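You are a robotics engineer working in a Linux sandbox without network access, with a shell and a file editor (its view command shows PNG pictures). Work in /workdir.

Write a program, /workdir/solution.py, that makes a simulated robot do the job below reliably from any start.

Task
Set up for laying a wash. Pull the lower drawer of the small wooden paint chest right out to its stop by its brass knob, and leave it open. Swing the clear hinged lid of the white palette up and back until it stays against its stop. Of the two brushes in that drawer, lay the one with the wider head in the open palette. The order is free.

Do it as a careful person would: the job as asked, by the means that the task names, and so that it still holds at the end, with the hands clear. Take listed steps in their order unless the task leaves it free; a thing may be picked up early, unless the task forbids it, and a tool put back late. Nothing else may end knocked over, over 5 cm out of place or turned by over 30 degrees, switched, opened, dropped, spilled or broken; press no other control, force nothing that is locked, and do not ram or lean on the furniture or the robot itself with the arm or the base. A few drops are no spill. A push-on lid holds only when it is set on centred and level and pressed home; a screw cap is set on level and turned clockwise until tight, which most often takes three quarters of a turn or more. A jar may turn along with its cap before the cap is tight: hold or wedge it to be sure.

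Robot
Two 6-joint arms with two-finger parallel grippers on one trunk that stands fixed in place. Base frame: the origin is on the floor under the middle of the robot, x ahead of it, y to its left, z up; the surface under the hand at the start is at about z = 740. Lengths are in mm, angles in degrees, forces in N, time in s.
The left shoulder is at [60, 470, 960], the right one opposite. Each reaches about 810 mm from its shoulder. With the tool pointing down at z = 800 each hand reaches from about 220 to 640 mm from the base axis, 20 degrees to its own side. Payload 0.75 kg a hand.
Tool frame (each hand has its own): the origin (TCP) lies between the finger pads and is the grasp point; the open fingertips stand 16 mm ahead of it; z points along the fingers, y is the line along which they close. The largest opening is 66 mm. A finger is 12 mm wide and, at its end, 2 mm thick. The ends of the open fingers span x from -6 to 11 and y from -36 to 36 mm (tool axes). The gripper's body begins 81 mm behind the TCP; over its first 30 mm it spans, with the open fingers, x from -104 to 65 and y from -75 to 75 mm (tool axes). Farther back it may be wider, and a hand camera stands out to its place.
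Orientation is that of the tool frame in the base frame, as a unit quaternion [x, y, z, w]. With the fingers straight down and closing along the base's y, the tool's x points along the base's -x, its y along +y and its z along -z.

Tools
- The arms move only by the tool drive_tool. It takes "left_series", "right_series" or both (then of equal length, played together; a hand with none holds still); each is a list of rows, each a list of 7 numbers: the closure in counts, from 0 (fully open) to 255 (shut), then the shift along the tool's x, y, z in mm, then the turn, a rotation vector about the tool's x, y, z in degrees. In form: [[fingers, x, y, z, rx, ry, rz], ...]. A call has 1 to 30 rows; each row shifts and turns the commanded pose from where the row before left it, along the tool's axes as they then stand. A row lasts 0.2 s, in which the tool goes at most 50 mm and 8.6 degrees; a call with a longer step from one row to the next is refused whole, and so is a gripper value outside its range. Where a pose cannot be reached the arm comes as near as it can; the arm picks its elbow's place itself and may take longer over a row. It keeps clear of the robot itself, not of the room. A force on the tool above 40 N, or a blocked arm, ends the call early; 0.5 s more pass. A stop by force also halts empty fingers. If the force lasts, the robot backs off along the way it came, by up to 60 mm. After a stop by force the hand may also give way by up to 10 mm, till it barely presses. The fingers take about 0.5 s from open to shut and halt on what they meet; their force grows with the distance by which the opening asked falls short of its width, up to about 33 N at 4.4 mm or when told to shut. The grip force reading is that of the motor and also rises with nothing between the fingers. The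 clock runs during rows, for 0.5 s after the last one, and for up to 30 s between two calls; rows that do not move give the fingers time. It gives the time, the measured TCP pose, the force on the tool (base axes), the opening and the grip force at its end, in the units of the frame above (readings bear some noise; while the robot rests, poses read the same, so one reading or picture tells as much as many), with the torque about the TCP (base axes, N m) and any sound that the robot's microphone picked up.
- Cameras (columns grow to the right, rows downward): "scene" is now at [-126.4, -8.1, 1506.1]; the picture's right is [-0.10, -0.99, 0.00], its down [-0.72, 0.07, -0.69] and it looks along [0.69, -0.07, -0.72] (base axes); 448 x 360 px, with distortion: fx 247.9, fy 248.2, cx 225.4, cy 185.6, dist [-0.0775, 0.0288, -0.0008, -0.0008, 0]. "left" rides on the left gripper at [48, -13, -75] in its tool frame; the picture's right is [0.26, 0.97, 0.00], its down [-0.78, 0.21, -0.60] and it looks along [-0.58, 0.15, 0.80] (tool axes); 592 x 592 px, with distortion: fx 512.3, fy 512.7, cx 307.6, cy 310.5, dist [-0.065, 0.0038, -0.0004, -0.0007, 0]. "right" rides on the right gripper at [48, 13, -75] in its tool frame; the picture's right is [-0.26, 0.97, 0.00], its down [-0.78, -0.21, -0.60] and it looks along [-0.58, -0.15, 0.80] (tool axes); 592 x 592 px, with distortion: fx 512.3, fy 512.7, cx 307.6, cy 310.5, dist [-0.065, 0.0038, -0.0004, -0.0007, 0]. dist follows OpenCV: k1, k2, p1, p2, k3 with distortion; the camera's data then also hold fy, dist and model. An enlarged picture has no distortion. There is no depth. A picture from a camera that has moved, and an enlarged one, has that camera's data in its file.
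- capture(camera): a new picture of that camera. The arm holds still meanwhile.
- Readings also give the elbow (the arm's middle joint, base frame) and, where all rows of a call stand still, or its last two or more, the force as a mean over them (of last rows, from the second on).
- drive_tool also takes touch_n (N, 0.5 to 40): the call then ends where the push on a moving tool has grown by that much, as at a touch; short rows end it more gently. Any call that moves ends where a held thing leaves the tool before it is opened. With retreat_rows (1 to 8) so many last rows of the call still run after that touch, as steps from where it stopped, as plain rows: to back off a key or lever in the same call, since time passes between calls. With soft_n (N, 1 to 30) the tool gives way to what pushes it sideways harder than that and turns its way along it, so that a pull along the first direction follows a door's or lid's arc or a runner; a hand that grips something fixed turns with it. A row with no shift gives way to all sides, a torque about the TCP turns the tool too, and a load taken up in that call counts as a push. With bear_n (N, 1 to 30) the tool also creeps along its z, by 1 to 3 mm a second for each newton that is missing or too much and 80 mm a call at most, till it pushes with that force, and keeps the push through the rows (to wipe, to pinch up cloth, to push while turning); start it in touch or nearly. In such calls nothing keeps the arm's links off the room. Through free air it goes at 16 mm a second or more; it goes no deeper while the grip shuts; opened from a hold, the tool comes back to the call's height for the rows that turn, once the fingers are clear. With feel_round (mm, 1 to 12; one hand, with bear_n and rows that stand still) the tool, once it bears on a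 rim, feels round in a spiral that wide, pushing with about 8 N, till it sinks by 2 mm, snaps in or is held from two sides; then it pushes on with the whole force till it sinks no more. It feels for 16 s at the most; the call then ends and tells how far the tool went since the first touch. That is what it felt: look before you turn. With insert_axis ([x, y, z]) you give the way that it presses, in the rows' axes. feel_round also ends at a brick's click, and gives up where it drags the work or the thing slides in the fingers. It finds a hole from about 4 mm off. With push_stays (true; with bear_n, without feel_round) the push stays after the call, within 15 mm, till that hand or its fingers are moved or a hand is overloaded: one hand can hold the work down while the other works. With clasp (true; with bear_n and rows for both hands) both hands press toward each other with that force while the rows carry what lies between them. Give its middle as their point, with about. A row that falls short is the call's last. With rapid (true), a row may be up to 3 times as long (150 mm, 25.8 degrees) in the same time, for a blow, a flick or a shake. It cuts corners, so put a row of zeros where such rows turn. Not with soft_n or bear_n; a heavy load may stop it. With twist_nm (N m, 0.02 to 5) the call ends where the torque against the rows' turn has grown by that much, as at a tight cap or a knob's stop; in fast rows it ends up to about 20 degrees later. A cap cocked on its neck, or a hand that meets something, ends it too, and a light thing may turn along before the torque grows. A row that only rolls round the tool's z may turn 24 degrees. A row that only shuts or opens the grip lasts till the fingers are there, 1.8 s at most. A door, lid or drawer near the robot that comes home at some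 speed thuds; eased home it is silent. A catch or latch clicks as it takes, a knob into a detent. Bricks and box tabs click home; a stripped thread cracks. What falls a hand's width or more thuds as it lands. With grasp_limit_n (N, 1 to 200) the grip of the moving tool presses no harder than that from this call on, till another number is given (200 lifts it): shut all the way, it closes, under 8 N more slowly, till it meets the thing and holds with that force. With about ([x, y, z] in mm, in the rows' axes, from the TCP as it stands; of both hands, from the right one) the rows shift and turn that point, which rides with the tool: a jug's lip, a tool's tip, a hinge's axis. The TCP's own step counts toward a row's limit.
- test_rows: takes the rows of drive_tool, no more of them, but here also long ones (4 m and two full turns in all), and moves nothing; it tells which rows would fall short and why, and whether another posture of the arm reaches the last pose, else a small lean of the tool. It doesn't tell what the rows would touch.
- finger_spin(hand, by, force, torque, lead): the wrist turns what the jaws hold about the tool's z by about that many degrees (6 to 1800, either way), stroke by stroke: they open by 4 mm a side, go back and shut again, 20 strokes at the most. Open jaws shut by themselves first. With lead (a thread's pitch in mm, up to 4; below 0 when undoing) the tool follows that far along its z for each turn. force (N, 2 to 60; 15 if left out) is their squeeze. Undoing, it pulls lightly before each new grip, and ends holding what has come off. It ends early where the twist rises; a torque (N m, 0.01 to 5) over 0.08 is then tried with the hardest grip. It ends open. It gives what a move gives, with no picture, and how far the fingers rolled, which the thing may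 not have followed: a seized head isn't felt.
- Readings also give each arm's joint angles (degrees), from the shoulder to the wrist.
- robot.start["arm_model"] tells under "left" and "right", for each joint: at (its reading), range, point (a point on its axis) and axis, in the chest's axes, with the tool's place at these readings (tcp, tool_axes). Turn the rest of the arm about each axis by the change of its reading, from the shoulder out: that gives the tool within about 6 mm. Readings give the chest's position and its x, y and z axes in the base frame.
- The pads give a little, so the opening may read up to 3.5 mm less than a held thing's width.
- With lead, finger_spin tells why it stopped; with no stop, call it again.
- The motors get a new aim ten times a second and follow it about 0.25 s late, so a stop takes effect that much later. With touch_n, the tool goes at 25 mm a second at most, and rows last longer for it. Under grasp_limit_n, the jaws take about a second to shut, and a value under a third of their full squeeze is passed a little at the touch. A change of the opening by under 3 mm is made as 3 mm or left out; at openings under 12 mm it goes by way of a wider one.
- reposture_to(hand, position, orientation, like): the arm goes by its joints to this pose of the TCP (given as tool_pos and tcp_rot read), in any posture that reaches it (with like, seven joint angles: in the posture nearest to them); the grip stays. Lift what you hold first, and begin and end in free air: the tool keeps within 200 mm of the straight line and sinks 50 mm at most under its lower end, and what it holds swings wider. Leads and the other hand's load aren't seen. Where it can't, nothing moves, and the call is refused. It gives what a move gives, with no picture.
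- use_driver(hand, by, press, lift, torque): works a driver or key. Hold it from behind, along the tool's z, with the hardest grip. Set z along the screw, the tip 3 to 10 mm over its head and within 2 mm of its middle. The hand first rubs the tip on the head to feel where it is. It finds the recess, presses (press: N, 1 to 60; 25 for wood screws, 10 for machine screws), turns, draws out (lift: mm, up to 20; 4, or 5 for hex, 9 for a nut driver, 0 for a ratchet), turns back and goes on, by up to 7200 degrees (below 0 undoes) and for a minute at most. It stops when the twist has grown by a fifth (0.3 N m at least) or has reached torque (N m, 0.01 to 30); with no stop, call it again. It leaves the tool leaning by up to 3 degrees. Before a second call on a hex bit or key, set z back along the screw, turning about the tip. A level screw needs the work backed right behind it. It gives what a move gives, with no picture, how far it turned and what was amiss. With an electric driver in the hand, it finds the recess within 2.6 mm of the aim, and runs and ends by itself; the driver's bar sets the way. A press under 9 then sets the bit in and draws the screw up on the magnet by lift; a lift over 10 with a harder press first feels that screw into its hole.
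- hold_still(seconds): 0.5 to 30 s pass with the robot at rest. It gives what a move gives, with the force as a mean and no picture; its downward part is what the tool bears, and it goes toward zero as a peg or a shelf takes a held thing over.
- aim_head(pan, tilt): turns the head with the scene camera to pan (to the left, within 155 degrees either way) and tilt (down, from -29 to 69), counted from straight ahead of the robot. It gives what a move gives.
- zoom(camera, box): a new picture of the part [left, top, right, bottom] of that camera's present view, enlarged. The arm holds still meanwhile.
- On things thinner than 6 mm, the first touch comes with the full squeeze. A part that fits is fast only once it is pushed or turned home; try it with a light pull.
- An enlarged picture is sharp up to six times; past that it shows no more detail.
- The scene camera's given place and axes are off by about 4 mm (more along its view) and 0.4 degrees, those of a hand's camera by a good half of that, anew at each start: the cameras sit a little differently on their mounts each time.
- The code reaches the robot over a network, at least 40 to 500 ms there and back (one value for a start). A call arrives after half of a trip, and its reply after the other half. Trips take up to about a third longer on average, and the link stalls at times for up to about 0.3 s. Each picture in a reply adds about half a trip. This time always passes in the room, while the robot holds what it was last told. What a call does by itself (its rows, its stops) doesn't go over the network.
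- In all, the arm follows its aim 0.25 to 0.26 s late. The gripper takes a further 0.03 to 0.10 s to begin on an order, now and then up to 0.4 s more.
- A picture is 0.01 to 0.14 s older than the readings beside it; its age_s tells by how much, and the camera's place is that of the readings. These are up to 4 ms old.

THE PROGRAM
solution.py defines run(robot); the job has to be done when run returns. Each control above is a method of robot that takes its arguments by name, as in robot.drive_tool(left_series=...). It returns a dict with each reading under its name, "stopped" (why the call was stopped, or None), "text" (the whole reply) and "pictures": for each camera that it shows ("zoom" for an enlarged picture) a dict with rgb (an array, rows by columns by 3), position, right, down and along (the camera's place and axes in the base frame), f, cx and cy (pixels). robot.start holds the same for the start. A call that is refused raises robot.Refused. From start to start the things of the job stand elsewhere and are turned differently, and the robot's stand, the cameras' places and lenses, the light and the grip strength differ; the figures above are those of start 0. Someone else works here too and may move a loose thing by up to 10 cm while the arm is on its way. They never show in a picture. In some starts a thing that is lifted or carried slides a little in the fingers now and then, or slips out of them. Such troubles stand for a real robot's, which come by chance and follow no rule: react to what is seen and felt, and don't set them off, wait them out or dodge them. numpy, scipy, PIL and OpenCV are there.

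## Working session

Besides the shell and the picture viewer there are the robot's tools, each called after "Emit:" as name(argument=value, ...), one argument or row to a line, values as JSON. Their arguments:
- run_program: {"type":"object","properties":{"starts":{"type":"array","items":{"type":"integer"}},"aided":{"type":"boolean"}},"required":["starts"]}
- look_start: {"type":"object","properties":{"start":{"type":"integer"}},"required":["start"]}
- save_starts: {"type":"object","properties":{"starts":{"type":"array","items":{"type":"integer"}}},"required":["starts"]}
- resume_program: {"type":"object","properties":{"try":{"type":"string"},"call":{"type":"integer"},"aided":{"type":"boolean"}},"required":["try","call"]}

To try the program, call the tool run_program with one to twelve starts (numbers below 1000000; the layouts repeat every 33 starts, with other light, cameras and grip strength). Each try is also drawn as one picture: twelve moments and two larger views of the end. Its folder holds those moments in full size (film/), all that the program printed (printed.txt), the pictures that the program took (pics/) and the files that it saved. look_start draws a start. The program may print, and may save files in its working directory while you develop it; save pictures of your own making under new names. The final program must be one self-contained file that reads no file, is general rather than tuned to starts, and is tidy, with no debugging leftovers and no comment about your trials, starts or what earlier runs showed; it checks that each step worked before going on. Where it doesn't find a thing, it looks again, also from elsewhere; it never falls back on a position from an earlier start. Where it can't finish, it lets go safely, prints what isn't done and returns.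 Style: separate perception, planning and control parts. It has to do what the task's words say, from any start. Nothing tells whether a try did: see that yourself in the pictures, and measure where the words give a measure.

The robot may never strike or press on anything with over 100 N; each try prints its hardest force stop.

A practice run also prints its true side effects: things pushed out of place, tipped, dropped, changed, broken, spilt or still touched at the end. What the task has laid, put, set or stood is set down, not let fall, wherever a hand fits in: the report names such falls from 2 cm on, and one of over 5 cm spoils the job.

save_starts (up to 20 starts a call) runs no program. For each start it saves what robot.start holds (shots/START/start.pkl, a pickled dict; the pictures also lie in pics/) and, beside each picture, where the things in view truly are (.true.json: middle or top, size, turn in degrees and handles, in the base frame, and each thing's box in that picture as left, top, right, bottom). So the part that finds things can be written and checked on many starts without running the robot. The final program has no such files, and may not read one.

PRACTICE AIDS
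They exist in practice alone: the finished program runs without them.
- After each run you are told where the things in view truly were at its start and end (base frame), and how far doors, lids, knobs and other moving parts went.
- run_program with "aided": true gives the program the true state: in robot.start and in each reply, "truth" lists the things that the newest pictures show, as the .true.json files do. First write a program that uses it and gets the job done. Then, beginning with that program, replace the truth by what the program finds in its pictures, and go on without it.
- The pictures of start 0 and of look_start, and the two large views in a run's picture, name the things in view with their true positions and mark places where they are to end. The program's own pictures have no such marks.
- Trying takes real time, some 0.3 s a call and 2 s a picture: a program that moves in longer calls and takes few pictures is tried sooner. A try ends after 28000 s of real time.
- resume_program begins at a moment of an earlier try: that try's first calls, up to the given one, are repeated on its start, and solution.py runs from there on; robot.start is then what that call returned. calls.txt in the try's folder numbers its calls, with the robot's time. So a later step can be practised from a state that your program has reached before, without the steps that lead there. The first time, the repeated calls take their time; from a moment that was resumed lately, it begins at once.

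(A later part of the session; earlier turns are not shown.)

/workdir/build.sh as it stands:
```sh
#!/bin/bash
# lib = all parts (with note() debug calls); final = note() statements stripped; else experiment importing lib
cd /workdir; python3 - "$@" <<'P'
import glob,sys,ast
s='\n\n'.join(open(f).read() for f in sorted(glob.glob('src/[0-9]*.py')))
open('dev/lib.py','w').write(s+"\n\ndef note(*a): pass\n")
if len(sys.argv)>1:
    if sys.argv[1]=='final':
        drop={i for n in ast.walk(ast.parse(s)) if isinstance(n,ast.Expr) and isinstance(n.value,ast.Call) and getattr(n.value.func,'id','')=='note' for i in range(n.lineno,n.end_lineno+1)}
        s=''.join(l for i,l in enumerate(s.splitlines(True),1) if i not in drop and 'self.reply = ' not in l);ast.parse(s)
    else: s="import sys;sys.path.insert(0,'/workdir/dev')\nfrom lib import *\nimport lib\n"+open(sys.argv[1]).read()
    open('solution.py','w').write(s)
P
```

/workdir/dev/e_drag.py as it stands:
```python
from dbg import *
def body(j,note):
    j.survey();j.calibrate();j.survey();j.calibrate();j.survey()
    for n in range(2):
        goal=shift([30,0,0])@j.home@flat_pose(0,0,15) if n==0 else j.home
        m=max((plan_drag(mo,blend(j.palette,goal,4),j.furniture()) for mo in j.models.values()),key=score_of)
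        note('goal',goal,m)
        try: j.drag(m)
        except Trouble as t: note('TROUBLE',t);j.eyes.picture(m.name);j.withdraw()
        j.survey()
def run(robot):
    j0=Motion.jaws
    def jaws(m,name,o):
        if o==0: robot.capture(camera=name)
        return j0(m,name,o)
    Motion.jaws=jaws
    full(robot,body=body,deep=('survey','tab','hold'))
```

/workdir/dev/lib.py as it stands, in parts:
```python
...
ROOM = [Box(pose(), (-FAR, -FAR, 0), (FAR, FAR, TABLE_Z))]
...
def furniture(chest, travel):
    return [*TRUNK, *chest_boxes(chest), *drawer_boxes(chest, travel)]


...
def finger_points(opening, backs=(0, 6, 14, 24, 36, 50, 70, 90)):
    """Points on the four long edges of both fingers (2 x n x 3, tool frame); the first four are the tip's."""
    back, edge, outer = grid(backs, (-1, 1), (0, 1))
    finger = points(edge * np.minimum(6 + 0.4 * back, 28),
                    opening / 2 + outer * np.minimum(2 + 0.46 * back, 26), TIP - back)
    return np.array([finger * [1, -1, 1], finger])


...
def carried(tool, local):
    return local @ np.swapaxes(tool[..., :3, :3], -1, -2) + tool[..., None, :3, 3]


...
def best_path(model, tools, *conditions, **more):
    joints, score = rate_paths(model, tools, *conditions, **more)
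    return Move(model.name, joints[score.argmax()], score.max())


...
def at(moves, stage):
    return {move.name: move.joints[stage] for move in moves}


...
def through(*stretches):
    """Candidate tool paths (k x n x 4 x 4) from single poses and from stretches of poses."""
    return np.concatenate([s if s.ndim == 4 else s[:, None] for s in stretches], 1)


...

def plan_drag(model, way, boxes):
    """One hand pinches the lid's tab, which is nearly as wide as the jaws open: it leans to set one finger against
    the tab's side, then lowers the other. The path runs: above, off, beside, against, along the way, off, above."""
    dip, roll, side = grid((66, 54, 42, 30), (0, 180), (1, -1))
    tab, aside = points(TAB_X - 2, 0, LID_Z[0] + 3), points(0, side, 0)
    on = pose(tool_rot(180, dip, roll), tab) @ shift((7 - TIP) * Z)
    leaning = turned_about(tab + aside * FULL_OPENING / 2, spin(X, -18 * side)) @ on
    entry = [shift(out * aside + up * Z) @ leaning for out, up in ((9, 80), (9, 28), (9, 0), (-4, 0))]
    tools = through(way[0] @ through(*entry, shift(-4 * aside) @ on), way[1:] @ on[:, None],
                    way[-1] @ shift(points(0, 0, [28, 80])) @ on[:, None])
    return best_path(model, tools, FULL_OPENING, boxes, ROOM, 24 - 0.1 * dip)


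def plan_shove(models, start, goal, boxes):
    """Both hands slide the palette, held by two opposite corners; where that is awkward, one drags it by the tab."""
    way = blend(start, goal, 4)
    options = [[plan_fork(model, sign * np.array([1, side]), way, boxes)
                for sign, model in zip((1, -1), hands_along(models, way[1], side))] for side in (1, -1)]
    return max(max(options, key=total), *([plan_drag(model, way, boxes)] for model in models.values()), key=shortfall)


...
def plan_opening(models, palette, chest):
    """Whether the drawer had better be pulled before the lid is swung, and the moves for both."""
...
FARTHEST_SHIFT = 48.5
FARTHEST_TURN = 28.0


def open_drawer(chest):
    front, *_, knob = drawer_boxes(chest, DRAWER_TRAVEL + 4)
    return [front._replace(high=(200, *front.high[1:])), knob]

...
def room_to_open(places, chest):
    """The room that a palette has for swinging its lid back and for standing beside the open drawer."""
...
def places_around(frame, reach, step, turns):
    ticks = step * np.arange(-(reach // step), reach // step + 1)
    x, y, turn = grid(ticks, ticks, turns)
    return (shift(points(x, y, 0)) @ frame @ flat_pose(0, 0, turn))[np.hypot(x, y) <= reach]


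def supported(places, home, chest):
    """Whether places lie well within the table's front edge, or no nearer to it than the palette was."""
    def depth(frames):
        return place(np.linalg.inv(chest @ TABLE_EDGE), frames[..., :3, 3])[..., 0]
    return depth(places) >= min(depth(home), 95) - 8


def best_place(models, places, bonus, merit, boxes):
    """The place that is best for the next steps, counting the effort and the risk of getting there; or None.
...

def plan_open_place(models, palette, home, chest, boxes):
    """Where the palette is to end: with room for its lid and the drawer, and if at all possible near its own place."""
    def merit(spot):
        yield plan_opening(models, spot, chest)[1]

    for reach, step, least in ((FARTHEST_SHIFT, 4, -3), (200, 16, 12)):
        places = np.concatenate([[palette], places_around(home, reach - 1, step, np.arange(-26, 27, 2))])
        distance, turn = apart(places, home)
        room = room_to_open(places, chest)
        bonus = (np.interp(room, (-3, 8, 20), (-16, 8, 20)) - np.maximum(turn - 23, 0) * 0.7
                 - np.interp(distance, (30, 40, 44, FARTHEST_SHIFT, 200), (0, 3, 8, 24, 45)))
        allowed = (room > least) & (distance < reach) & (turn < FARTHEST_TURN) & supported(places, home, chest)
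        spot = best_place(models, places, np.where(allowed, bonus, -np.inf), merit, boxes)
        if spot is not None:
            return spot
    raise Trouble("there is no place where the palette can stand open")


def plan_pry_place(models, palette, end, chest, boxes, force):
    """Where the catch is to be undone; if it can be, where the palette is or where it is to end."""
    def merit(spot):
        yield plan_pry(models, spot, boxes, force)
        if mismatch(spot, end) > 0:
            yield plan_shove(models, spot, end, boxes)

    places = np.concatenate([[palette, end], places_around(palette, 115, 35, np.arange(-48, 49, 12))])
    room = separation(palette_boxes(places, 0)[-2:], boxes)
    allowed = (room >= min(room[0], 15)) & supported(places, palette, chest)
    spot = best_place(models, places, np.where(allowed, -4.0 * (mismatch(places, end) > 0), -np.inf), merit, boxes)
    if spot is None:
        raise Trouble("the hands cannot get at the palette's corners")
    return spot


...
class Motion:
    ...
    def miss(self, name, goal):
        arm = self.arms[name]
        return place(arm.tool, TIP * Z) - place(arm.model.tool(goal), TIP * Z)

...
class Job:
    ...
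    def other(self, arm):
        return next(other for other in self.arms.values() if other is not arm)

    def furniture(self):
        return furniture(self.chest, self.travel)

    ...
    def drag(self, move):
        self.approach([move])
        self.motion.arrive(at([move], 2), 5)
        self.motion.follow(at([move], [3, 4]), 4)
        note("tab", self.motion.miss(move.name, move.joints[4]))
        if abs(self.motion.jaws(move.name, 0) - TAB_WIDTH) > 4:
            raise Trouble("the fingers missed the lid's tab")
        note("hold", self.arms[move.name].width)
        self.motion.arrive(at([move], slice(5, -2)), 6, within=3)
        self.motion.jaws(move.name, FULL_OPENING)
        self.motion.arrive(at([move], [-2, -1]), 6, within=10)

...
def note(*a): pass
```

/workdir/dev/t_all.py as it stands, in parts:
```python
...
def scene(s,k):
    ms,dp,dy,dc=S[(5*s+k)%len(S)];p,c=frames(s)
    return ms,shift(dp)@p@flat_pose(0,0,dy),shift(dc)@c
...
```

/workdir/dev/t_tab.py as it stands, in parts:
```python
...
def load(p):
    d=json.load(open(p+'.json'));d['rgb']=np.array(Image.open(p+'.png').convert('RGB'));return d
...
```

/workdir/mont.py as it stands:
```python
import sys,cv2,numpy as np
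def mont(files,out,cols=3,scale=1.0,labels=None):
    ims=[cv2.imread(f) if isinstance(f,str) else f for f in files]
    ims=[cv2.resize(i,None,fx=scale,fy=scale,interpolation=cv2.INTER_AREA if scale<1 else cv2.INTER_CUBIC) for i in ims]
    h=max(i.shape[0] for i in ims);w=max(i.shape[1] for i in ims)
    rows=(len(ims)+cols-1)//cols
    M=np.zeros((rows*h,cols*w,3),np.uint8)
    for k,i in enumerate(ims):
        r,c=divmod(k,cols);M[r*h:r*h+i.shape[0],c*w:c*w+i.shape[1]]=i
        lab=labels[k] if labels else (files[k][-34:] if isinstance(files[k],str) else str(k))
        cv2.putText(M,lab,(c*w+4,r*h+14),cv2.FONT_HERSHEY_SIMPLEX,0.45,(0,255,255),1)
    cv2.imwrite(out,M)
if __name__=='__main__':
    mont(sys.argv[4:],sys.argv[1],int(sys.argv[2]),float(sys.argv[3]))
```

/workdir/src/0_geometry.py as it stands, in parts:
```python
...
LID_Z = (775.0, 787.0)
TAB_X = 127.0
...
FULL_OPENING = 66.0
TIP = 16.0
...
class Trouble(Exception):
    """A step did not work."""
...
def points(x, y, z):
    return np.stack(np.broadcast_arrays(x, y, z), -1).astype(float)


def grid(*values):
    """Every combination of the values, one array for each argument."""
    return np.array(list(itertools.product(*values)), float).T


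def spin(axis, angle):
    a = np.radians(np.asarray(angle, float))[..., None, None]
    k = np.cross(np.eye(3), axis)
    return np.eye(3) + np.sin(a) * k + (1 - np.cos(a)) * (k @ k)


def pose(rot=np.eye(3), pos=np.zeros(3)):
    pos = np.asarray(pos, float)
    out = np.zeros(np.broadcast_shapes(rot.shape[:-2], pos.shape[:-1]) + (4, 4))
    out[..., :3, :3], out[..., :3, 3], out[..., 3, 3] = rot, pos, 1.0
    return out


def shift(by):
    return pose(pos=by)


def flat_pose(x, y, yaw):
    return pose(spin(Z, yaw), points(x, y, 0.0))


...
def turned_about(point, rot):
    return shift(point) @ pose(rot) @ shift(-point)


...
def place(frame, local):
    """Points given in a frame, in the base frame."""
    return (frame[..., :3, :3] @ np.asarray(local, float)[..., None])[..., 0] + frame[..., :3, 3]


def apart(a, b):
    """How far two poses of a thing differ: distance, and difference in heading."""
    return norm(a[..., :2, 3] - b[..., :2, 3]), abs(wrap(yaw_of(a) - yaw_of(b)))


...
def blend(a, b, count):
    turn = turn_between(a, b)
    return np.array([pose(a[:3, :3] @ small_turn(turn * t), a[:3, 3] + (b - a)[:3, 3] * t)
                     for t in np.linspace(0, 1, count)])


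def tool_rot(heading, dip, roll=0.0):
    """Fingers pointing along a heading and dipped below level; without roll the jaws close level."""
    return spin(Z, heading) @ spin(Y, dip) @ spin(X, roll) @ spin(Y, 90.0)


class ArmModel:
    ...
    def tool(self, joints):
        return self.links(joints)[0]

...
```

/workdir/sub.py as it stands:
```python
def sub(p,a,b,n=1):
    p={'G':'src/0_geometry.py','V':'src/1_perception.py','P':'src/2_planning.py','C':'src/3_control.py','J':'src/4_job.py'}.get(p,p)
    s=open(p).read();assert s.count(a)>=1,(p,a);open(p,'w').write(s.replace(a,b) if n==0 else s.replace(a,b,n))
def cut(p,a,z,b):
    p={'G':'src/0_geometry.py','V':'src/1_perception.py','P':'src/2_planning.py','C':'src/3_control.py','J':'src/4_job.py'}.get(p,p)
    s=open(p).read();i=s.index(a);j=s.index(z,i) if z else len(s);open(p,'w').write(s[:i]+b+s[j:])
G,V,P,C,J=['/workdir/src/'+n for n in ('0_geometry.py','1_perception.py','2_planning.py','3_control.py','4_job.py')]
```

```bash
cd /workdir && ls runs/075_start156/pics | grep right.png | tail -2; ls runs/076_start149/pics | grep right.png | tail -2;  ls runs/076_start108/pics | grep left.png | tail -2; ls runs/076_start139/pics | grep left.png | tail -2; python3 mont.py v/b.png 3 0.8 runs/075_start139/pics/128_left.png runs/075_start139/pics/152_left.png $(ls runs/076_start139/pics/*left.png | tail -1) $(ls runs/075_start156/pics/*right.png | tail -1) $(ls runs/076_start149/pics/*right.png | tail -1) $(ls runs/076_start108/pics/*left.png | tail -1)
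cat > dev/t_dr.py <<'E'
from t_all import *
np.set_printoptions(suppress=True,precision=0,linewidth=200)
for f in ('076_start139/job91','076_start108/job87','076_start149/job83'):
    d,ms=pickle.load(open('/workdir/runs/%s.pkl'%f,'rb'));p=d['palette'];g=shift([30,0,0])@p@flat_pose(0,0,15)
    m=max((plan_drag(mo,blend(p,g,4),furniture(d['chest'],0)) for mo in ms.values()),key=score_of)
    print(f,m.name);print(m.joints[1:6]);t=np.linalg.inv(p)@ms[m.name].tool(m.joints[2]);print((t[:3,:3]*100).T.ravel(),t[:3,3]);print(carried(t,finger_points(66)[:,:4:2].reshape(-1,3)).ravel())
E
cd dev; python3 t_dr.py
```

```text
125_right.png
153_right.png
122_right.png
157_right.png
131_left.png
167_left.png
125_left.png
149_left.pngTraceback (most recent call last):
  File "/workdir/dev/t_dr.py", line 4, in <module>
    d,ms=pickle.load(open('/workdir/runs/%s.pkl'%f,'rb'));p=d['palette'];g=shift([30,0,0])@p@flat_pose(0,0,15)
                     ~~~~^^^^^^^^^^^^^^^^^^^^^^^^^^^^^^^
FileNotFoundError: [Errno 2] No such file or directory: '/workdir/runs/076_start139/job91.pkl'
```

View /workdir/v/b.png

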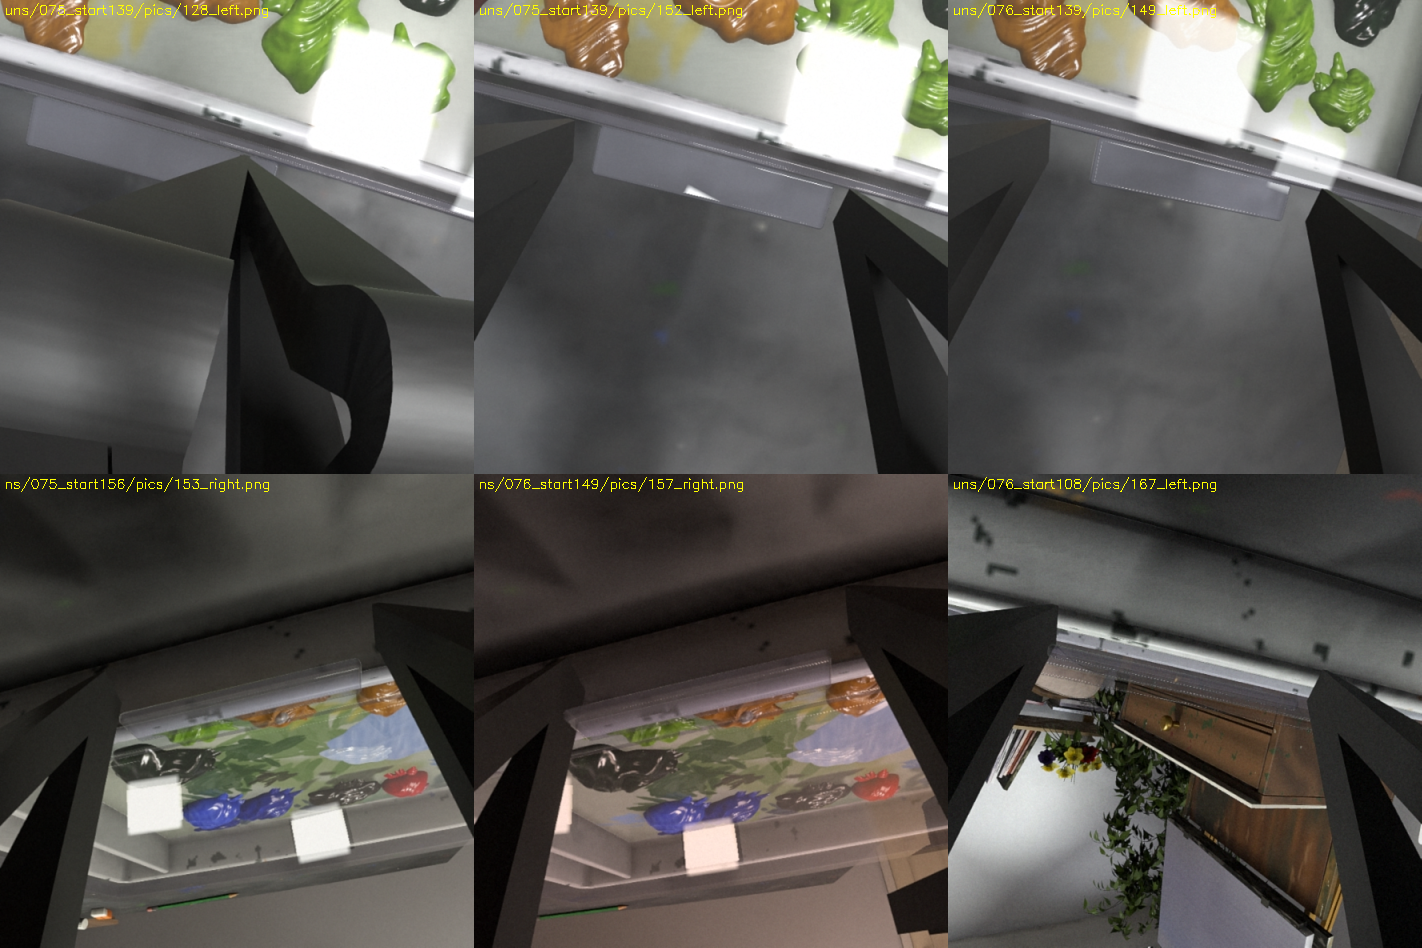

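```bash
cd /workdir && python3 - <<'E'
from sub import *
cut(P,'def plan_drag(','def plan_shove(','''def plan_drag(model, way, boxes):
    """One hand pinches the lid's tab, which is nearly as wide as the jaws open: it leans to set one finger against
    the tab's side, then lowers the other. The path runs: above, off, beside, against, level, on at each pose of the
    way, off, above."""
    dip, roll, side = grid((66, 54, 42, 30), (0, 180), (1, -1))
    tab, aside = points(TAB_X - 1, 0, LID_Z[0] + 3), points(0, side, 0)
    on = pose(tool_rot(180, dip, roll), tab) @ shift((7 - TIP) * Z)
    leaning = turned_about(tab + aside * FULL_OPENING / 2, spin(X, -18 * side)) @ on
    entry = [*(shift(8 * X + 9 * aside + up * Z) @ leaning for up in (80, 28, 0)),
             *(shift(4 * X - 3 * aside) @ hand for hand in (leaning, on))]
    tools = through(way[0] @ through(*entry), way @ on[:, None], way[-1] @ shift(points(20, 0, [15, 80])) @ on[:, None])
    return best_path(model, tools, FULL_OPENING, boxes, ROOM, 18 + 0.1 * abs(dip - 54))


''')
sub(J,'''at([move], [3, 4]), 4)
        note("tab", self.motion.miss(move.name, move.joints[4]))''','''at([move], [3, 4, 5]), 4)
        note("tab", self.motion.miss(move.name, move.joints[5]))''')
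sub(J,'slice(5, -2)), 6, within=3','slice(6, -2)), 6, within=3')
E
./build.sh dev/e_drag.py
```

```text
(no output)
```

Emit:
run_program(
  starts=[139,106,131,149,156,123,158,115],
  aided=true,
)

```text
start 139: the program ran to its end; ended at 343 s after 137 calls; force stops 0; side effects: lower drawer was not taken as far as it goes; picture: runs/077_start139/film.png
truly, at the start (base frame, mm): lower paint drawer middle [784.0, -191.0, 769.0], slid to 0.0 (shut 0.0, open 155.0); palette lid middle [405.0, 184.0, 784.0], turned to -0.0 degrees (shut 0.0, open 109.0); palette middle [405.0, 181.0, 756.0], turned 90.0 degrees
truly, at the end (base frame, mm): lower paint drawer middle [784.0, -191.0, 769.0], slid to 0.0 (shut 0.0, open 155.0); palette lid middle [404.0, 182.0, 784.0], turned to -0.0 degrees (shut 0.0, open 109.0); palette middle [404.0, 179.0, 756.0], turned 89.0 degrees
truly, parts that move: lower paint drawer slides from 0 (shut) to 155 (open) mm: 0 at the start, 0 to 0 on the way, 0 at the end; palette lid turns from 0 (shut) to 109 (open) degrees: -0 at the start, -0 to -0 on the way, -0 at the end; upper paint drawer slides from 0 (shut) to 155 (open) mm: 0 at the start, 0 to 0 on the way, 0 at the end

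start 106: the program ran to its end; ended at 401 s after 146 calls; force stops 0; side effects: lower drawer was not taken as far as it goes; picture: runs/077_start106/film.png
truly, at the start (base frame, mm): lower paint drawer middle [784.0, -191.0, 769.0], slid to 0.0 (shut 0.0, open 155.0); palette lid middle [405.0, 184.0, 784.0], turned to -0.0 degrees (shut 0.0, open 109.0); palette middle [405.0, 181.0, 756.0], turned 90.0 degrees
truly, at the end (base frame, mm): lower paint drawer middle [784.0, -191.0, 769.0], slid to 0.0 (shut 0.0, open 155.0); palette lid middle [406.0, 174.0, 784.0], turned to -0.0 degrees (shut 0.0, open 109.0); palette middle [406.0, 171.0, 756.0], turned 89.0 degrees
truly, parts that move: lower paint drawer slides from 0 (shut) to 155 (open) mm: 0 at the start, 0 to 0 on the way, 0 at the end; palette lid turns from 0 (shut) to 109 (open) degrees: -0 at the start, -0 to -0 on the way, -0 at the end; upper paint drawer slides from 0 (shut) to 155 (open) mm: 0 at the start, 0 to 0 on the way, 0 at the end

start 131: the program ran to its end; ended at 419 s after 156 calls; force stops 0; side effects: lower drawer was not taken as far as it goes; picture: runs/077_start131/film.png
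truly, at the start (base frame, mm): lower paint drawer middle [784.0, -191.0, 769.0], slid to 0.0 (shut 0.0, open 155.0); palette lid middle [444.0, 141.0, 784.0], turned to -0.0 degrees (shut 0.0, open 109.0); palette middle [444.0, 138.0, 756.0], turned 83.0 degrees
truly, at the end (base frame, mm): lower paint drawer middle [784.0, -191.0, 769.0], slid to 0.0 (shut 0.0, open 155.0); palette lid middle [451.0, 139.0, 784.0], turned to -0.0 degrees (shut 0.0, open 109.0); palette middle [450.0, 136.0, 756.0], turned 85.0 degrees
truly, parts that move: lower paint drawer slides from 0 (shut) to 155 (open) mm: 0 at the start, 0 to 0 on the way, 0 at the end; palette lid turns from 0 (shut) to 109 (open) degrees: -0 at the start, -0 to -0 on the way, -0 at the end; upper paint drawer slides from 0 (shut) to 155 (open) mm: 0 at the start, 0 to 0 on the way, 0 at the end

start 149: the program ran to its end; ended at 367 s after 148 calls; force stops 0; side effects: lower drawer was not taken as far as it goes; picture: runs/077_start149/film.png
truly, at the start (base frame, mm): lower paint drawer middle [785.0, -340.0, 769.0], slid to 0.0 (shut 0.0, open 155.0); palette lid middle [380.0, 41.0, 784.0], turned to -0.0 degrees (shut 0.0, open 109.0); palette middle [380.0, 44.0, 756.0], turned -93.0 degrees
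truly, at the end (base frame, mm): lower paint drawer middle [785.0, -340.0, 769.0], slid to 0.0 (shut 0.0, open 155.0); palette lid middle [423.0, 61.0, 784.0], turned to -0.0 degrees (shut 0.0, open 109.0); palette middle [423.0, 64.0, 756.0], turned -80.0 degrees
truly, parts that move: lower paint drawer slides from 0 (shut) to 155 (open) mm: 0 at the start, 0 to 0 on the way, 0 at the end; palette lid turns from 0 (shut) to 109 (open) degrees: -0 at the start, -0 to -0 on the way, -0 at the end; upper paint drawer slides from 0 (shut) to 155 (open) mm: 0 at the start, 0 to 0 on the way, 0 at the end; easel frame turns from 0 (shut) to 7 (open) degrees: 0 at the start, 0 to 0 on the way, 0 at the end

start 156: the program ran to its end; ended at 415 s after 148 calls; force stops 0; side effects: lower drawer was not taken as far as it goes; picture: runs/077_start156/film.png
truly, at the start (base frame, mm): lower paint drawer middle [784.0, -241.0, 769.0], slid to 0.0 (shut 0.0, open 155.0); palette lid middle [406.0, 148.0, 784.0], turned to -0.0 degrees (shut 0.0, open 109.0); palette middle [407.0, 151.0, 756.0], turned -106.0 degrees
truly, at the end (base frame, mm): lower paint drawer middle [784.0, -241.0, 769.0], slid to 0.0 (shut 0.0, open 155.0); palette lid middle [405.0, 148.0, 784.0], turned to -0.0 degrees (shut 0.0, open 109.0); palette middle [406.0, 150.0, 756.0], turned -106.0 degrees
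truly, parts that move: lower paint drawer slides from 0 (shut) to 155 (open) mm: 0 at the start, 0 to 0 on the way, 0 at the end; palette lid turns from 0 (shut) to 109 (open) degrees: -0 at the start, -0 to -0 on the way, -0 at the end; upper paint drawer slides from 0 (shut) to 155 (open) mm: 0 at the start, 0 to 0 on the way, 0 at the end

start 123: the program ran to its end; ended at 440 s after 148 calls; force stops 0; side effects: lower drawer was not taken as far as it goes; picture: runs/077_start123/film.png
truly, at the start (base frame, mm): lower paint drawer middle [784.0, -241.0, 769.0], slid to 0.0 (shut 0.0, open 155.0); palette lid middle [406.0, 148.0, 784.0], turned to -0.0 degrees (shut 0.0, open 109.0); palette middle [407.0, 151.0, 756.0], turned -106.0 degrees
truly, at the end (base frame, mm): lower paint drawer middle [784.0, -241.0, 769.0], slid to 0.0 (shut 0.0, open 155.0); palette lid middle [404.0, 148.0, 784.0], turned to -0.0 degrees (shut 0.0, open 109.0); palette middle [404.0, 151.0, 756.0], turned -106.0 degrees
truly, parts that move: lower paint drawer slides from 0 (shut) to 155 (open) mm: 0 at the start, 0 to 0 on the way, 0 at the end; palette lid turns from 0 (shut) to 109 (open) degrees: -0 at the start, -0 to -0 on the way, -0 at the end; upper paint drawer slides from 0 (shut) to 155 (open) mm: 0 at the start, 0 to 0 on the way, 0 at the end

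start 158: the program ran to its end; ended at 389 s after 142 calls; force stops 0; side effects: lower drawer was not taken as far as it goes; picture: runs/077_start158/film.png
truly, at the start (base frame, mm): lower paint drawer middle [784.0, -241.0, 769.0], slid to 0.0 (shut 0.0, open 155.0); palette lid middle [391.0, -38.0, 784.0], turned to -0.0 degrees (shut 0.0, open 109.0); palette middle [391.0, -35.0, 756.0], turned -90.0 degrees
truly, at the end (base frame, mm): lower paint drawer middle [784.0, -241.0, 769.0], slid to 0.0 (shut 0.0, open 155.0); palette lid middle [389.0, -37.0, 784.0], turned to -0.0 degrees (shut 0.0, open 109.0); palette middle [388.0, -34.0, 756.0], turned -89.0 degrees
truly, parts that move: lower paint drawer slides from 0 (shut) to 155 (open) mm: 0 at the start, 0 to 0 on the way, 0 at the end; palette lid turns from 0 (shut) to 109 (open) degrees: -0 at the start, -0 to -0 on the way, -0 at the end; upper paint drawer slides from 0 (shut) to 155 (open) mm: 0 at the start, 0 to 0 on the way, 0 at the end

start 115: the program ran to its end; ended at 406 s after 148 calls; force stops 0; side effects: lower drawer was not taken as far as it goes; picture: runs/077_start115/film.png
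truly, at the start (base frame, mm): lower paint drawer middle [785.0, -240.0, 769.0], slid to 0.0 (shut 0.0, open 155.0); palette lid middle [403.0, 29.0, 784.0], turned to -0.0 degrees (shut 0.0, open 109.0); palette middle [404.0, 32.0, 756.0], turned -110.0 degrees
truly, at the end (base frame, mm): lower paint drawer middle [785.0, -240.0, 769.0], slid to 0.0 (shut 0.0, open 155.0); palette lid middle [404.0, 29.0, 784.0], turned to -0.0 degrees (shut 0.0, open 109.0); palette middle [405.0, 32.0, 756.0], turned -110.0 degrees
truly, parts that move: lower paint drawer slides from 0 (shut) to 155 (open) mm: 0 at the start, 0 to 0 on the way, 0 at the end; palette lid turns from 0 (shut) to 109 (open) degrees: -0 at the start, -0 to -0 on the way, -0 at the end; upper paint drawer slides from 0 (shut) to 155 (open) mm: 0 at the start, 0 to 0 on the way, 0 at the end
```

```bash
cd /workdir && for s in 139 106 131 149 156 123 158 115; do echo == $s; grep -E "^(goal|tab|hold|TROUBLE|miss|survey)" runs/077_start$s/notes.txt | tail -n +4 | sed -E 's/survey (<[^>]*>) <[^>]*> [0-9.]+ [-0-9.]+/S\1/; s/T\[.*//' | cut -c1-160 | tr '\n' '|'; echo; done; python3 mont.py v/b.png 2 0.8 $(ls runs/077_start149/pics/*right.png | tail -2)
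```

```text
== 139
goal <437 181 y104.8> l4 |TROUBLE the palette does not lie as it did <drag approach confirm_palette> #99 |S<415 123 y90.4> #110 |goal <407 181 y89.8> l4 |tab [0.92 0.21 -1.1] |hold 59.7 |S<406 179 y89.4> #135 |
== 106
goal <430 186 y104.3> l4 |tab [-1.4 0.86 -0.40] |hold 59.8 |S<422 180 y101.8> #116 |goal <400 186 y89.3> l4 |tab [-0.91 -0.06 -2.2] |hold 59.5 |S<401 176 y88.9> #143 |
== 131
goal <480 139 y98.3> l4 |tab [0.42 1.2 -0.82] |hold 59.6 |S<475 136 y96.6> #124 |goal <450 139 y83.3> l4 |tab [0.11 0.71 0.85] |hold 59.6 |S<456 137 y85.4> #153 |
== 149
goal <412 36 y-78.6> r4 |tab [-0.88 -1.3 -1.3] |TROUBLE the fingers missed the lid's tab <drag> #102 |S<402 44 y-87.5> #115 |goal <382 36 y-93.6> r4 |tab [-0.38 -1.1 -2.0] |TROUBLE the fingers missed the lid's tab <drag> #132 |S<425 55 y-80.8> #145 |
== 156
goal <434 146 y-91.7> r4 |tab [0.17 -0.11 2.0] |hold 59.7 |S<434 147 y-92.1> #119 |goal <404 146 y-106.7> r4 |tab [1.2 1.0 0.84] |hold 59.7 |S<403 145 y-106.0> #145 |
== 123
goal <447 149 y-91.5> r4 |tab [1.8 1.2 2.2] |hold 59.6 |S<447 148 y-91.9> #119 |goal <417 149 y-106.5> r4 |tab [1.00 0.22 0.21] |hold 59.6 |S<414 150 y-105.9> #145 |
== 158
goal <421 -33 y-74.8> r4 |tab [-2.7 -1.5 -2.0] |hold 59.6 |S<426 -31 y-75.9> #111 |goal <391 -33 y-89.8> r4 |tab [1.5 0.37 -0.44] |hold 59.6 |S<389 -32 y-88.6> #139 |
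== 115
goal <436 38 y-94.6> r4 |tab [-0.71 0.55 -0.40] |hold 59.6 |S<437 36 y-95.7> #115 |goal <406 38 y-109.6> r4 |tab [-0.98 -0.23 -0.61] |hold 59.6 |S<407 37 y-109.6> #145 |
```

```bash
cd /workdir; ls runs/077_start149/pics/*right.png | tail -4; python3 mont.py v/b.png 3 0.8 $(ls runs/077_start149/pics/*right.png | tail -4) $(ls runs/077_start156/pics/*right.png | tail -1) $(ls runs/077_start158/pics/*right.png | tail -1)
```

```text
runs/077_start149/pics/129_right.png
runs/077_start149/pics/131_right.png
runs/077_start149/pics/163_right.png
runs/077_start149/pics/165_right.png
```

View /workdir/v/b.png

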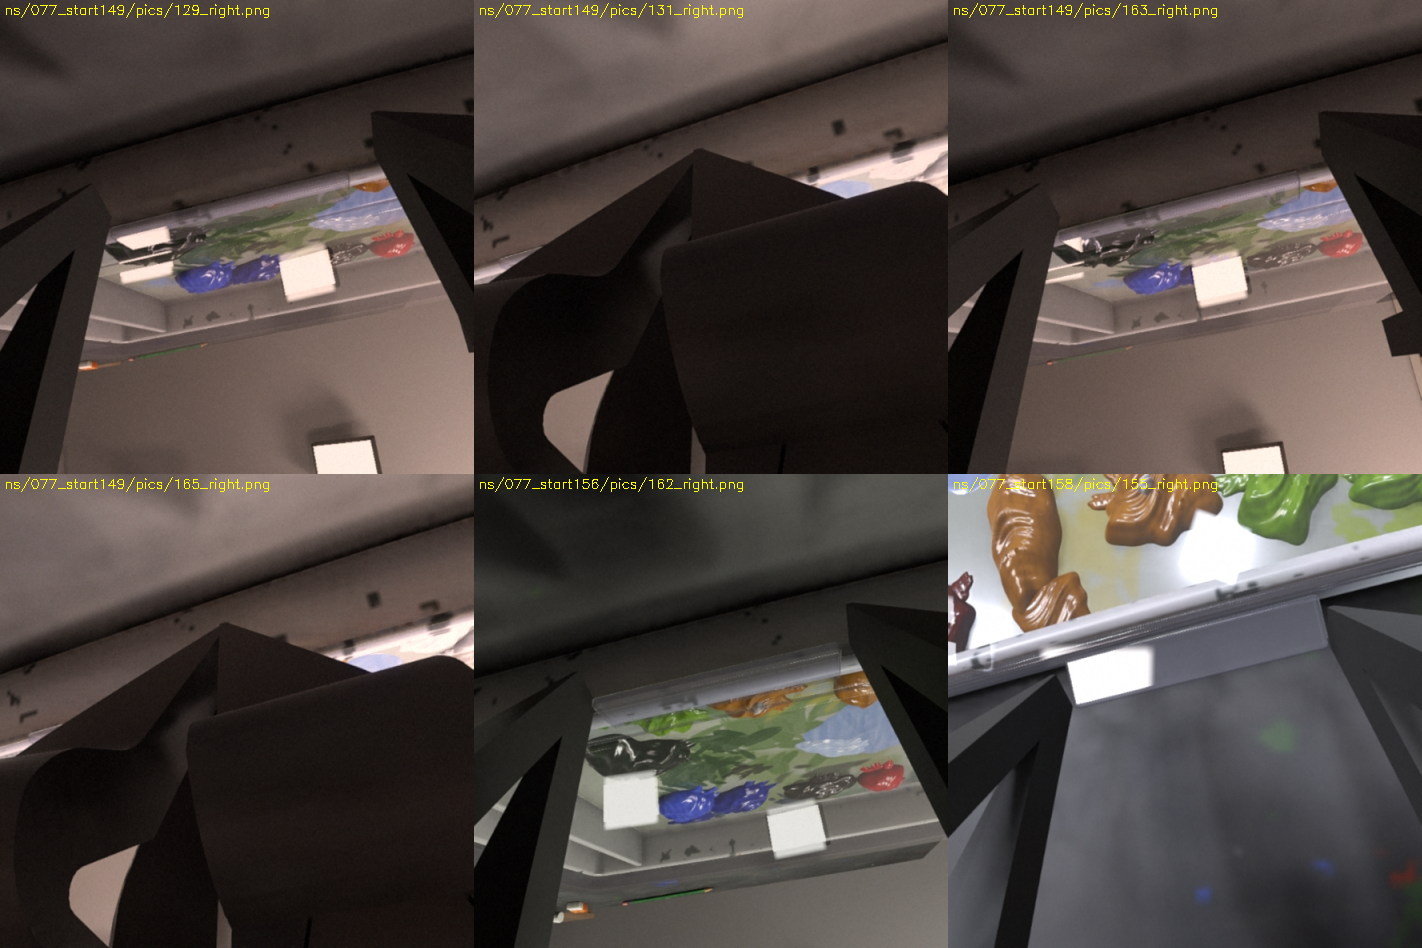

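```bash
cd /workdir && python3 - <<'E'
from sub import *
sub(P,'points(TAB_X - 1, 0, LID_Z[0] + 3)','points(TAB_X - 6, 0, LID_Z[0] + 5)')
sub(P,'shift(8 * X + 9 * aside','shift(13 * X + 9 * aside')
sub(P,'shift(4 * X - 3 * aside)','shift(8 * X - 3 * aside)')
E
./build.sh dev/e_drag.py
cat > dev/t_tight.py <<'E'
from t_all import *
def one(a):
    s,k=a;ms,p,c=scene(s,k)
    pl=places_around(p,FARTHEST_SHIFT-1,4,np.arange(-26,27,2));r=room_to_open(pl,c);r[~supported(pl,p,c)]=-99
    return round(r.max())
if __name__=='__main__':
    from multiprocessing import Pool
    P=Pool(2)
    for s in (0,9,21,22,23,26,6,8): print(s,sorted(P.map(one,[(s,k) for k in range(24)])),flush=True)
E
cd dev; python3 t_tight.py
```

```text
0 [8, 9, 10, 11, 11, 11, 11, 12, 12, 12, 13, 13, 14, 14, 14, 16, 16, 16, 16, 16, 17, 18, 20, 20]
9 [0, 0, 1, 1, 1, 1, 1, 2, 2, 2, 2, 3, 3, 3, 4, 5, 6, 6, 6, 7, 8, 9, 10, 11]
21 [-2, 0, 1, 2, 2, 2, 3, 3, 3, 5, 5, 5, 6, 6, 6, 7, 7, 7, 8, 8, 10, 11, 12, 13]
22 [3, 5, 6, 6, 7, 8, 8, 8, 9, 9, 10, 11, 11, 11, 12, 12, 12, 13, 13, 14, 15, 16, 18, 19]
23 [-3, -1, -1, 0, 0, 1, 1, 2, 2, 2, 3, 4, 4, 5, 5, 5, 6, 6, 7, 7, 8, 9, 11, 12]
26 [10, 12, 12, 12, 13, 13, 14, 14, 14, 14, 15, 15, 16, 17, 17, 18, 18, 18, 19, 20, 20, 20, 24, 25]
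6 [-14, -11, -10, -10, -9, -8, -8, -8, -6, -6, -5, -5, -4, -4, -4, -4, -3, -3, 1, 2, 2, 2, 6, 6]
8 [-84, -84, -84, -84, -83, -83, -83, -83, -83, -83, -83, -83, -83, -83, -83, -83, -83, -83, -83, -83, -83, -83, -83, -82]
```

Emit:
run_program(
  starts=[149,139,156,131],
  aided=true,
)

```text
start 149: the program ran to its end; ended at 367 s after 146 calls; force stops 0; side effects: lower drawer was not taken as far as it goes; picture: runs/078_start149/film.png
truly, at the start (base frame, mm): lower paint drawer middle [785.0, -340.0, 769.0], slid to 0.0 (shut 0.0, open 155.0); palette lid middle [380.0, 41.0, 784.0], turned to -0.0 degrees (shut 0.0, open 109.0); palette middle [380.0, 44.0, 756.0], turned -93.0 degrees
truly, at the end (base frame, mm): lower paint drawer middle [785.0, -340.0, 769.0], slid to 0.0 (shut 0.0, open 155.0); palette lid middle [380.0, 40.0, 784.0], turned to -0.0 degrees (shut 0.0, open 109.0); palette middle [380.0, 43.0, 756.0], turned -93.0 degrees
truly, parts that move: lower paint drawer slides from 0 (shut) to 155 (open) mm: 0 at the start, 0 to 0 on the way, 0 at the end; palette lid turns from 0 (shut) to 109 (open) degrees: -0 at the start, -0 to -0 on the way, -0 at the end; upper paint drawer slides from 0 (shut) to 155 (open) mm: 0 at the start, 0 to 0 on the way, 0 at the end; easel frame turns from 0 (shut) to 7 (open) degrees: 0 at the start, 0 to 0 on the way, 0 at the end

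start 139: the program ran to its end; ended at 383 s after 151 calls; force stops 0; side effects: lower drawer was not taken as far as it goes; picture: runs/078_start139/film.png
truly, at the start (base frame, mm): lower paint drawer middle [784.0, -191.0, 769.0], slid to 0.0 (shut 0.0, open 155.0); palette lid middle [405.0, 184.0, 784.0], turned to -0.0 degrees (shut 0.0, open 109.0); palette middle [405.0, 181.0, 756.0], turned 90.0 degrees
truly, at the end (base frame, mm): lower paint drawer middle [784.0, -191.0, 769.0], slid to 0.0 (shut 0.0, open 155.0); palette lid middle [409.0, 177.0, 784.0], turned to -0.0 degrees (shut 0.0, open 109.0); palette middle [409.0, 174.0, 756.0], turned 91.0 degrees
truly, parts that move: lower paint drawer slides from 0 (shut) to 155 (open) mm: 0 at the start, 0 to 0 on the way, 0 at the end; palette lid turns from 0 (shut) to 109 (open) degrees: -0 at the start, -0 to -0 on the way, -0 at the end; upper paint drawer slides from 0 (shut) to 155 (open) mm: 0 at the start, 0 to 0 on the way, 0 at the end

start 156: the program ran to its end; ended at 436 s after 157 calls; force stops 0; side effects: lower drawer was not taken as far as it goes; picture: runs/078_start156/film.png
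truly, at the start (base frame, mm): lower paint drawer middle [784.0, -241.0, 769.0], slid to 0.0 (shut 0.0, open 155.0); palette lid middle [406.0, 148.0, 784.0], turned to -0.0 degrees (shut 0.0, open 109.0); palette middle [407.0, 151.0, 756.0], turned -106.0 degrees
truly, at the end (base frame, mm): lower paint drawer middle [784.0, -241.0, 769.0], slid to 0.0 (shut 0.0, open 155.0); palette lid middle [405.0, 149.0, 784.0], turned to -0.0 degrees (shut 0.0, open 109.0); palette middle [406.0, 152.0, 756.0], turned -106.0 degrees
truly, parts that move: lower paint drawer slides from 0 (shut) to 155 (open) mm: 0 at the start, 0 to 0 on the way, 0 at the end; palette lid turns from 0 (shut) to 109 (open) degrees: -0 at the start, -0 to -0 on the way, -0 at the end; upper paint drawer slides from 0 (shut) to 155 (open) mm: 0 at the start, 0 to 0 on the way, 0 at the end

start 131: the program ran to its end; ended at 424 s after 158 calls; force stops 0; side effects: lower drawer was not taken as far as it goes; picture: runs/078_start131/film.png
truly, at the start (base frame, mm): lower paint drawer middle [784.0, -191.0, 769.0], slid to 0.0 (shut 0.0, open 155.0); palette lid middle [444.0, 141.0, 784.0], turned to -0.0 degrees (shut 0.0, open 109.0); palette middle [444.0, 138.0, 756.0], turned 83.0 degrees
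truly, at the end (base frame, mm): lower paint drawer middle [784.0, -191.0, 769.0], slid to 0.0 (shut 0.0, open 155.0); palette lid middle [446.0, 133.0, 784.0], turned to -0.0 degrees (shut 0.0, open 109.0); palette middle [446.0, 130.0, 756.0], turned 85.0 degrees
truly, parts that move: lower paint drawer slides from 0 (shut) to 155 (open) mm: 0 at the start, 0 to 0 on the way, 0 at the end; palette lid turns from 0 (shut) to 109 (open) degrees: -0 at the start, -0 to -0 on the way, -0 at the end; upper paint drawer slides from 0 (shut) to 155 (open) mm: 0 at the start, 0 to 0 on the way, 0 at the end
```

```bash
cd /workdir && for s in 149 139 156 131; do grep -E "^(goal|hold|TROUBLE|miss|survey)" runs/078_start$s/notes.txt | tail -n +4 | sed -E 's/survey (<[^>]*>) <[^>]*> [0-9.]+ [-0-9.]+/S\1/; s/T\[.*//' | cut -c1-160 | tr '\n' '|'; echo; done
python3 - <<'E'
from sub import *
cut(P,'def plan_open_place(','def plan_pry_place(','''def plan_open_place(models, palette, home, chest, boxes):
    """Where the palette is to end: with room for its lid and the drawer, and near its own place.
    One that already lies farther off may stay about there if it cannot be taken back."""
    def merit(spot):
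        yield plan_opening(models, spot, chest)[1]

    for anchor in (home, palette) if apart(palette, home)[0] > FARTHEST_SHIFT else (home,):
        places = np.concatenate([[palette], places_around(anchor, FARTHEST_SHIFT - 1, 4, np.arange(-26, 27, 2))])
        distance, turn = apart(places, anchor)[0], apart(places, home)[1]
        room = room_to_open(places, chest)
        bonus = (np.interp(room, (-8, 8, 20), (-27, 8, 20)) - np.maximum(turn - 23, 0) * 0.7
                 - np.interp(distance, (30, 40, 44, FARTHEST_SHIFT), (0, 3, 8, 24)))
        allowed = (room > -8) & (distance < FARTHEST_SHIFT) & (turn < FARTHEST_TURN) & supported(places, home, chest)
        spot = best_place(models, places, np.where(allowed, bonus, -np.inf), merit, boxes)
        if spot is not None:
            return spot
    raise Impasse("the palette has no room to stand open beside the open drawer within 5 cm of its place")


''')
sub(P,'''raise Trouble("the hands cannot get at the palette's corners")''','''raise Impasse("the hands cannot get at the palette's corners")''')
sub(P,'''FARTHEST_TURN = 28.0
''','''FARTHEST_TURN = 28.0


class Impasse(Trouble):
    """As things lie, there is no way to open the palette."""
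''')
E
./build.sh; cd dev; K=8 python3 t_all.py 6 | cut -c1-200;  K=2 python3 t_all.py 7 8 17 24 26 | cut -c1-200
```

```text
goal <412 36 y-78.6> r4 |TROUBLE the fingers missed the lid's tab <drag> #101 |S<405 51 y-85.9> #114 |goal <382 36 y-93.6> r4 |hold 59.8 |S<381 35 y-93.6> #143 |
goal <437 181 y104.8> l4 |hold 59.7 |S<437 176 y104.2> #119 |goal <407 181 y89.8> l4 |hold 59.7 |S<411 174 y90.7> #148 |
goal <434 146 y-91.7> r4 |hold 59.7 |S<434 147 y-91.8> #121 |goal <404 146 y-106.7> r4 |hold 59.7 |S<403 147 y-105.9> #154 |
goal <480 139 y98.3> l4 |hold 59.6 |S<478 130 y96.5> #124 |goal <450 139 y83.3> l4 |hold 59.6 |S<452 131 y85.9> #155 |
 6/0  291  364  107  FAIL the palette has no room to stand open beside the open drawer within 5 cm of its place 0s
 6/1  297  367  107  FAIL the palette has no room to stand open beside the open drawer within 5 cm of its place 1s
 6/2  292  371  107  FAIL the palette has no room to stand open beside the open drawer within 5 cm of its place 1s
 6/3  286  363  107  FAIL the palette has no room to stand open beside the open drawer within 5 cm of its place 0s
 6/4  301  364  107  FAIL the palette has no room to stand open beside the open drawer within 5 cm of its place 1s
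 6/5  291  368  107  FAIL the palette has no room to stand open beside the open drawer within 5 cm of its place 0s
 6/6  285  362  107  FAIL the palette has no room to stand open beside the open drawer within 5 cm of its place 0s
 6/7  291  372  107  FAIL the palette has no room to stand open beside the open drawer within 5 cm of its place 0s
 7/0  405  183   90 end(   0    0   0) pry(   0  -35  24) end(   0  -35  24) d35 room36 | pry l21 r25 lid1 r26 l30 r40 shove l20 r6 11s
 7/1  399  177   90 end(   0    0   0) pry(   0    0 -36) end(   4   16 -16) d16 room20 | pry l22 r20 lid1 r26 l31 shove l4 shove l5 14s
 8/0  466  -11 -174  FAIL the palette has no room to stand open beside the open drawer within 5 cm of its place 1s
 8/1  477  -14 -174  FAIL the palette has no room to stand open beside the open drawer within 5 cm of its place 1s
17/0  380   50  -93 end(   0    0   0) pry(  35    0  24) end(  35    0  24) d35 room25 | pry r23 l23 lid1 r28 r14 shove r4 18s
17/1  380   44  -92 end(   0    0   0) pry(  35    0  24) end(  35    0  24) d35 room23 | pry r23 l23 lid1 r28 r14 shove r4 17s
24/0  404  152 -107 end(   0    0   0) pry(   0    0 -12) end(   0    0 -12) d0 room32 | pry r21 l21 lid1 r27 r20 l41 shove r5 11s
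24/1  405  147 -106 end(   0    0   0) pry(   0    0 -12) end(   0    0 -12) d0 room34 | pry r21 l21 lid1 r27 r20 l41 shove r5 12s
26/0  401  -37  -90 end( -24   16 -14) pry( -24   16 -14) end( -24   16 -14) d29 room16 | pry r21 l16 lid1 r26 r30 l39 shove r19 l14 6s
26/1  391  -33  -90 end( -36    0   0) pry(   0    0  24) end(  16   36  22) d39 room14 | pry r22 l23 lid1 r26 r23 shove r4 shove r21 l23 20s
```

```bash
cd /workdir; grep -h "^tab" runs/078_start149/notes.txt runs/078_start156/notes.txt; python3 mont.py v/b.png 3 0.8 $(ls runs/078_start149/pics/*right.png | tail -3) $(ls runs/078_start156/pics/*right.png | tail -2) $(ls runs/078_start139/pics/*left.png | tail -1)
```

```text
tab [1.9 -0.40 2.0] T[382 54 756 y-91.0 t0 lid -0.0 dr 0.0]
tab [0.61 -0.16 0.96] T[402 59 756 y-86.0 t0 lid -0.0 dr 0.0]
tab [0.40 1.6 2.1] T[408 152 756 y-106.0 t0 lid 0.0 dr 0.0]
tab [1.6 -0.03 0.65] T[437 153 756 y-91.0 t0 lid -0.0 dr 0.0]
```

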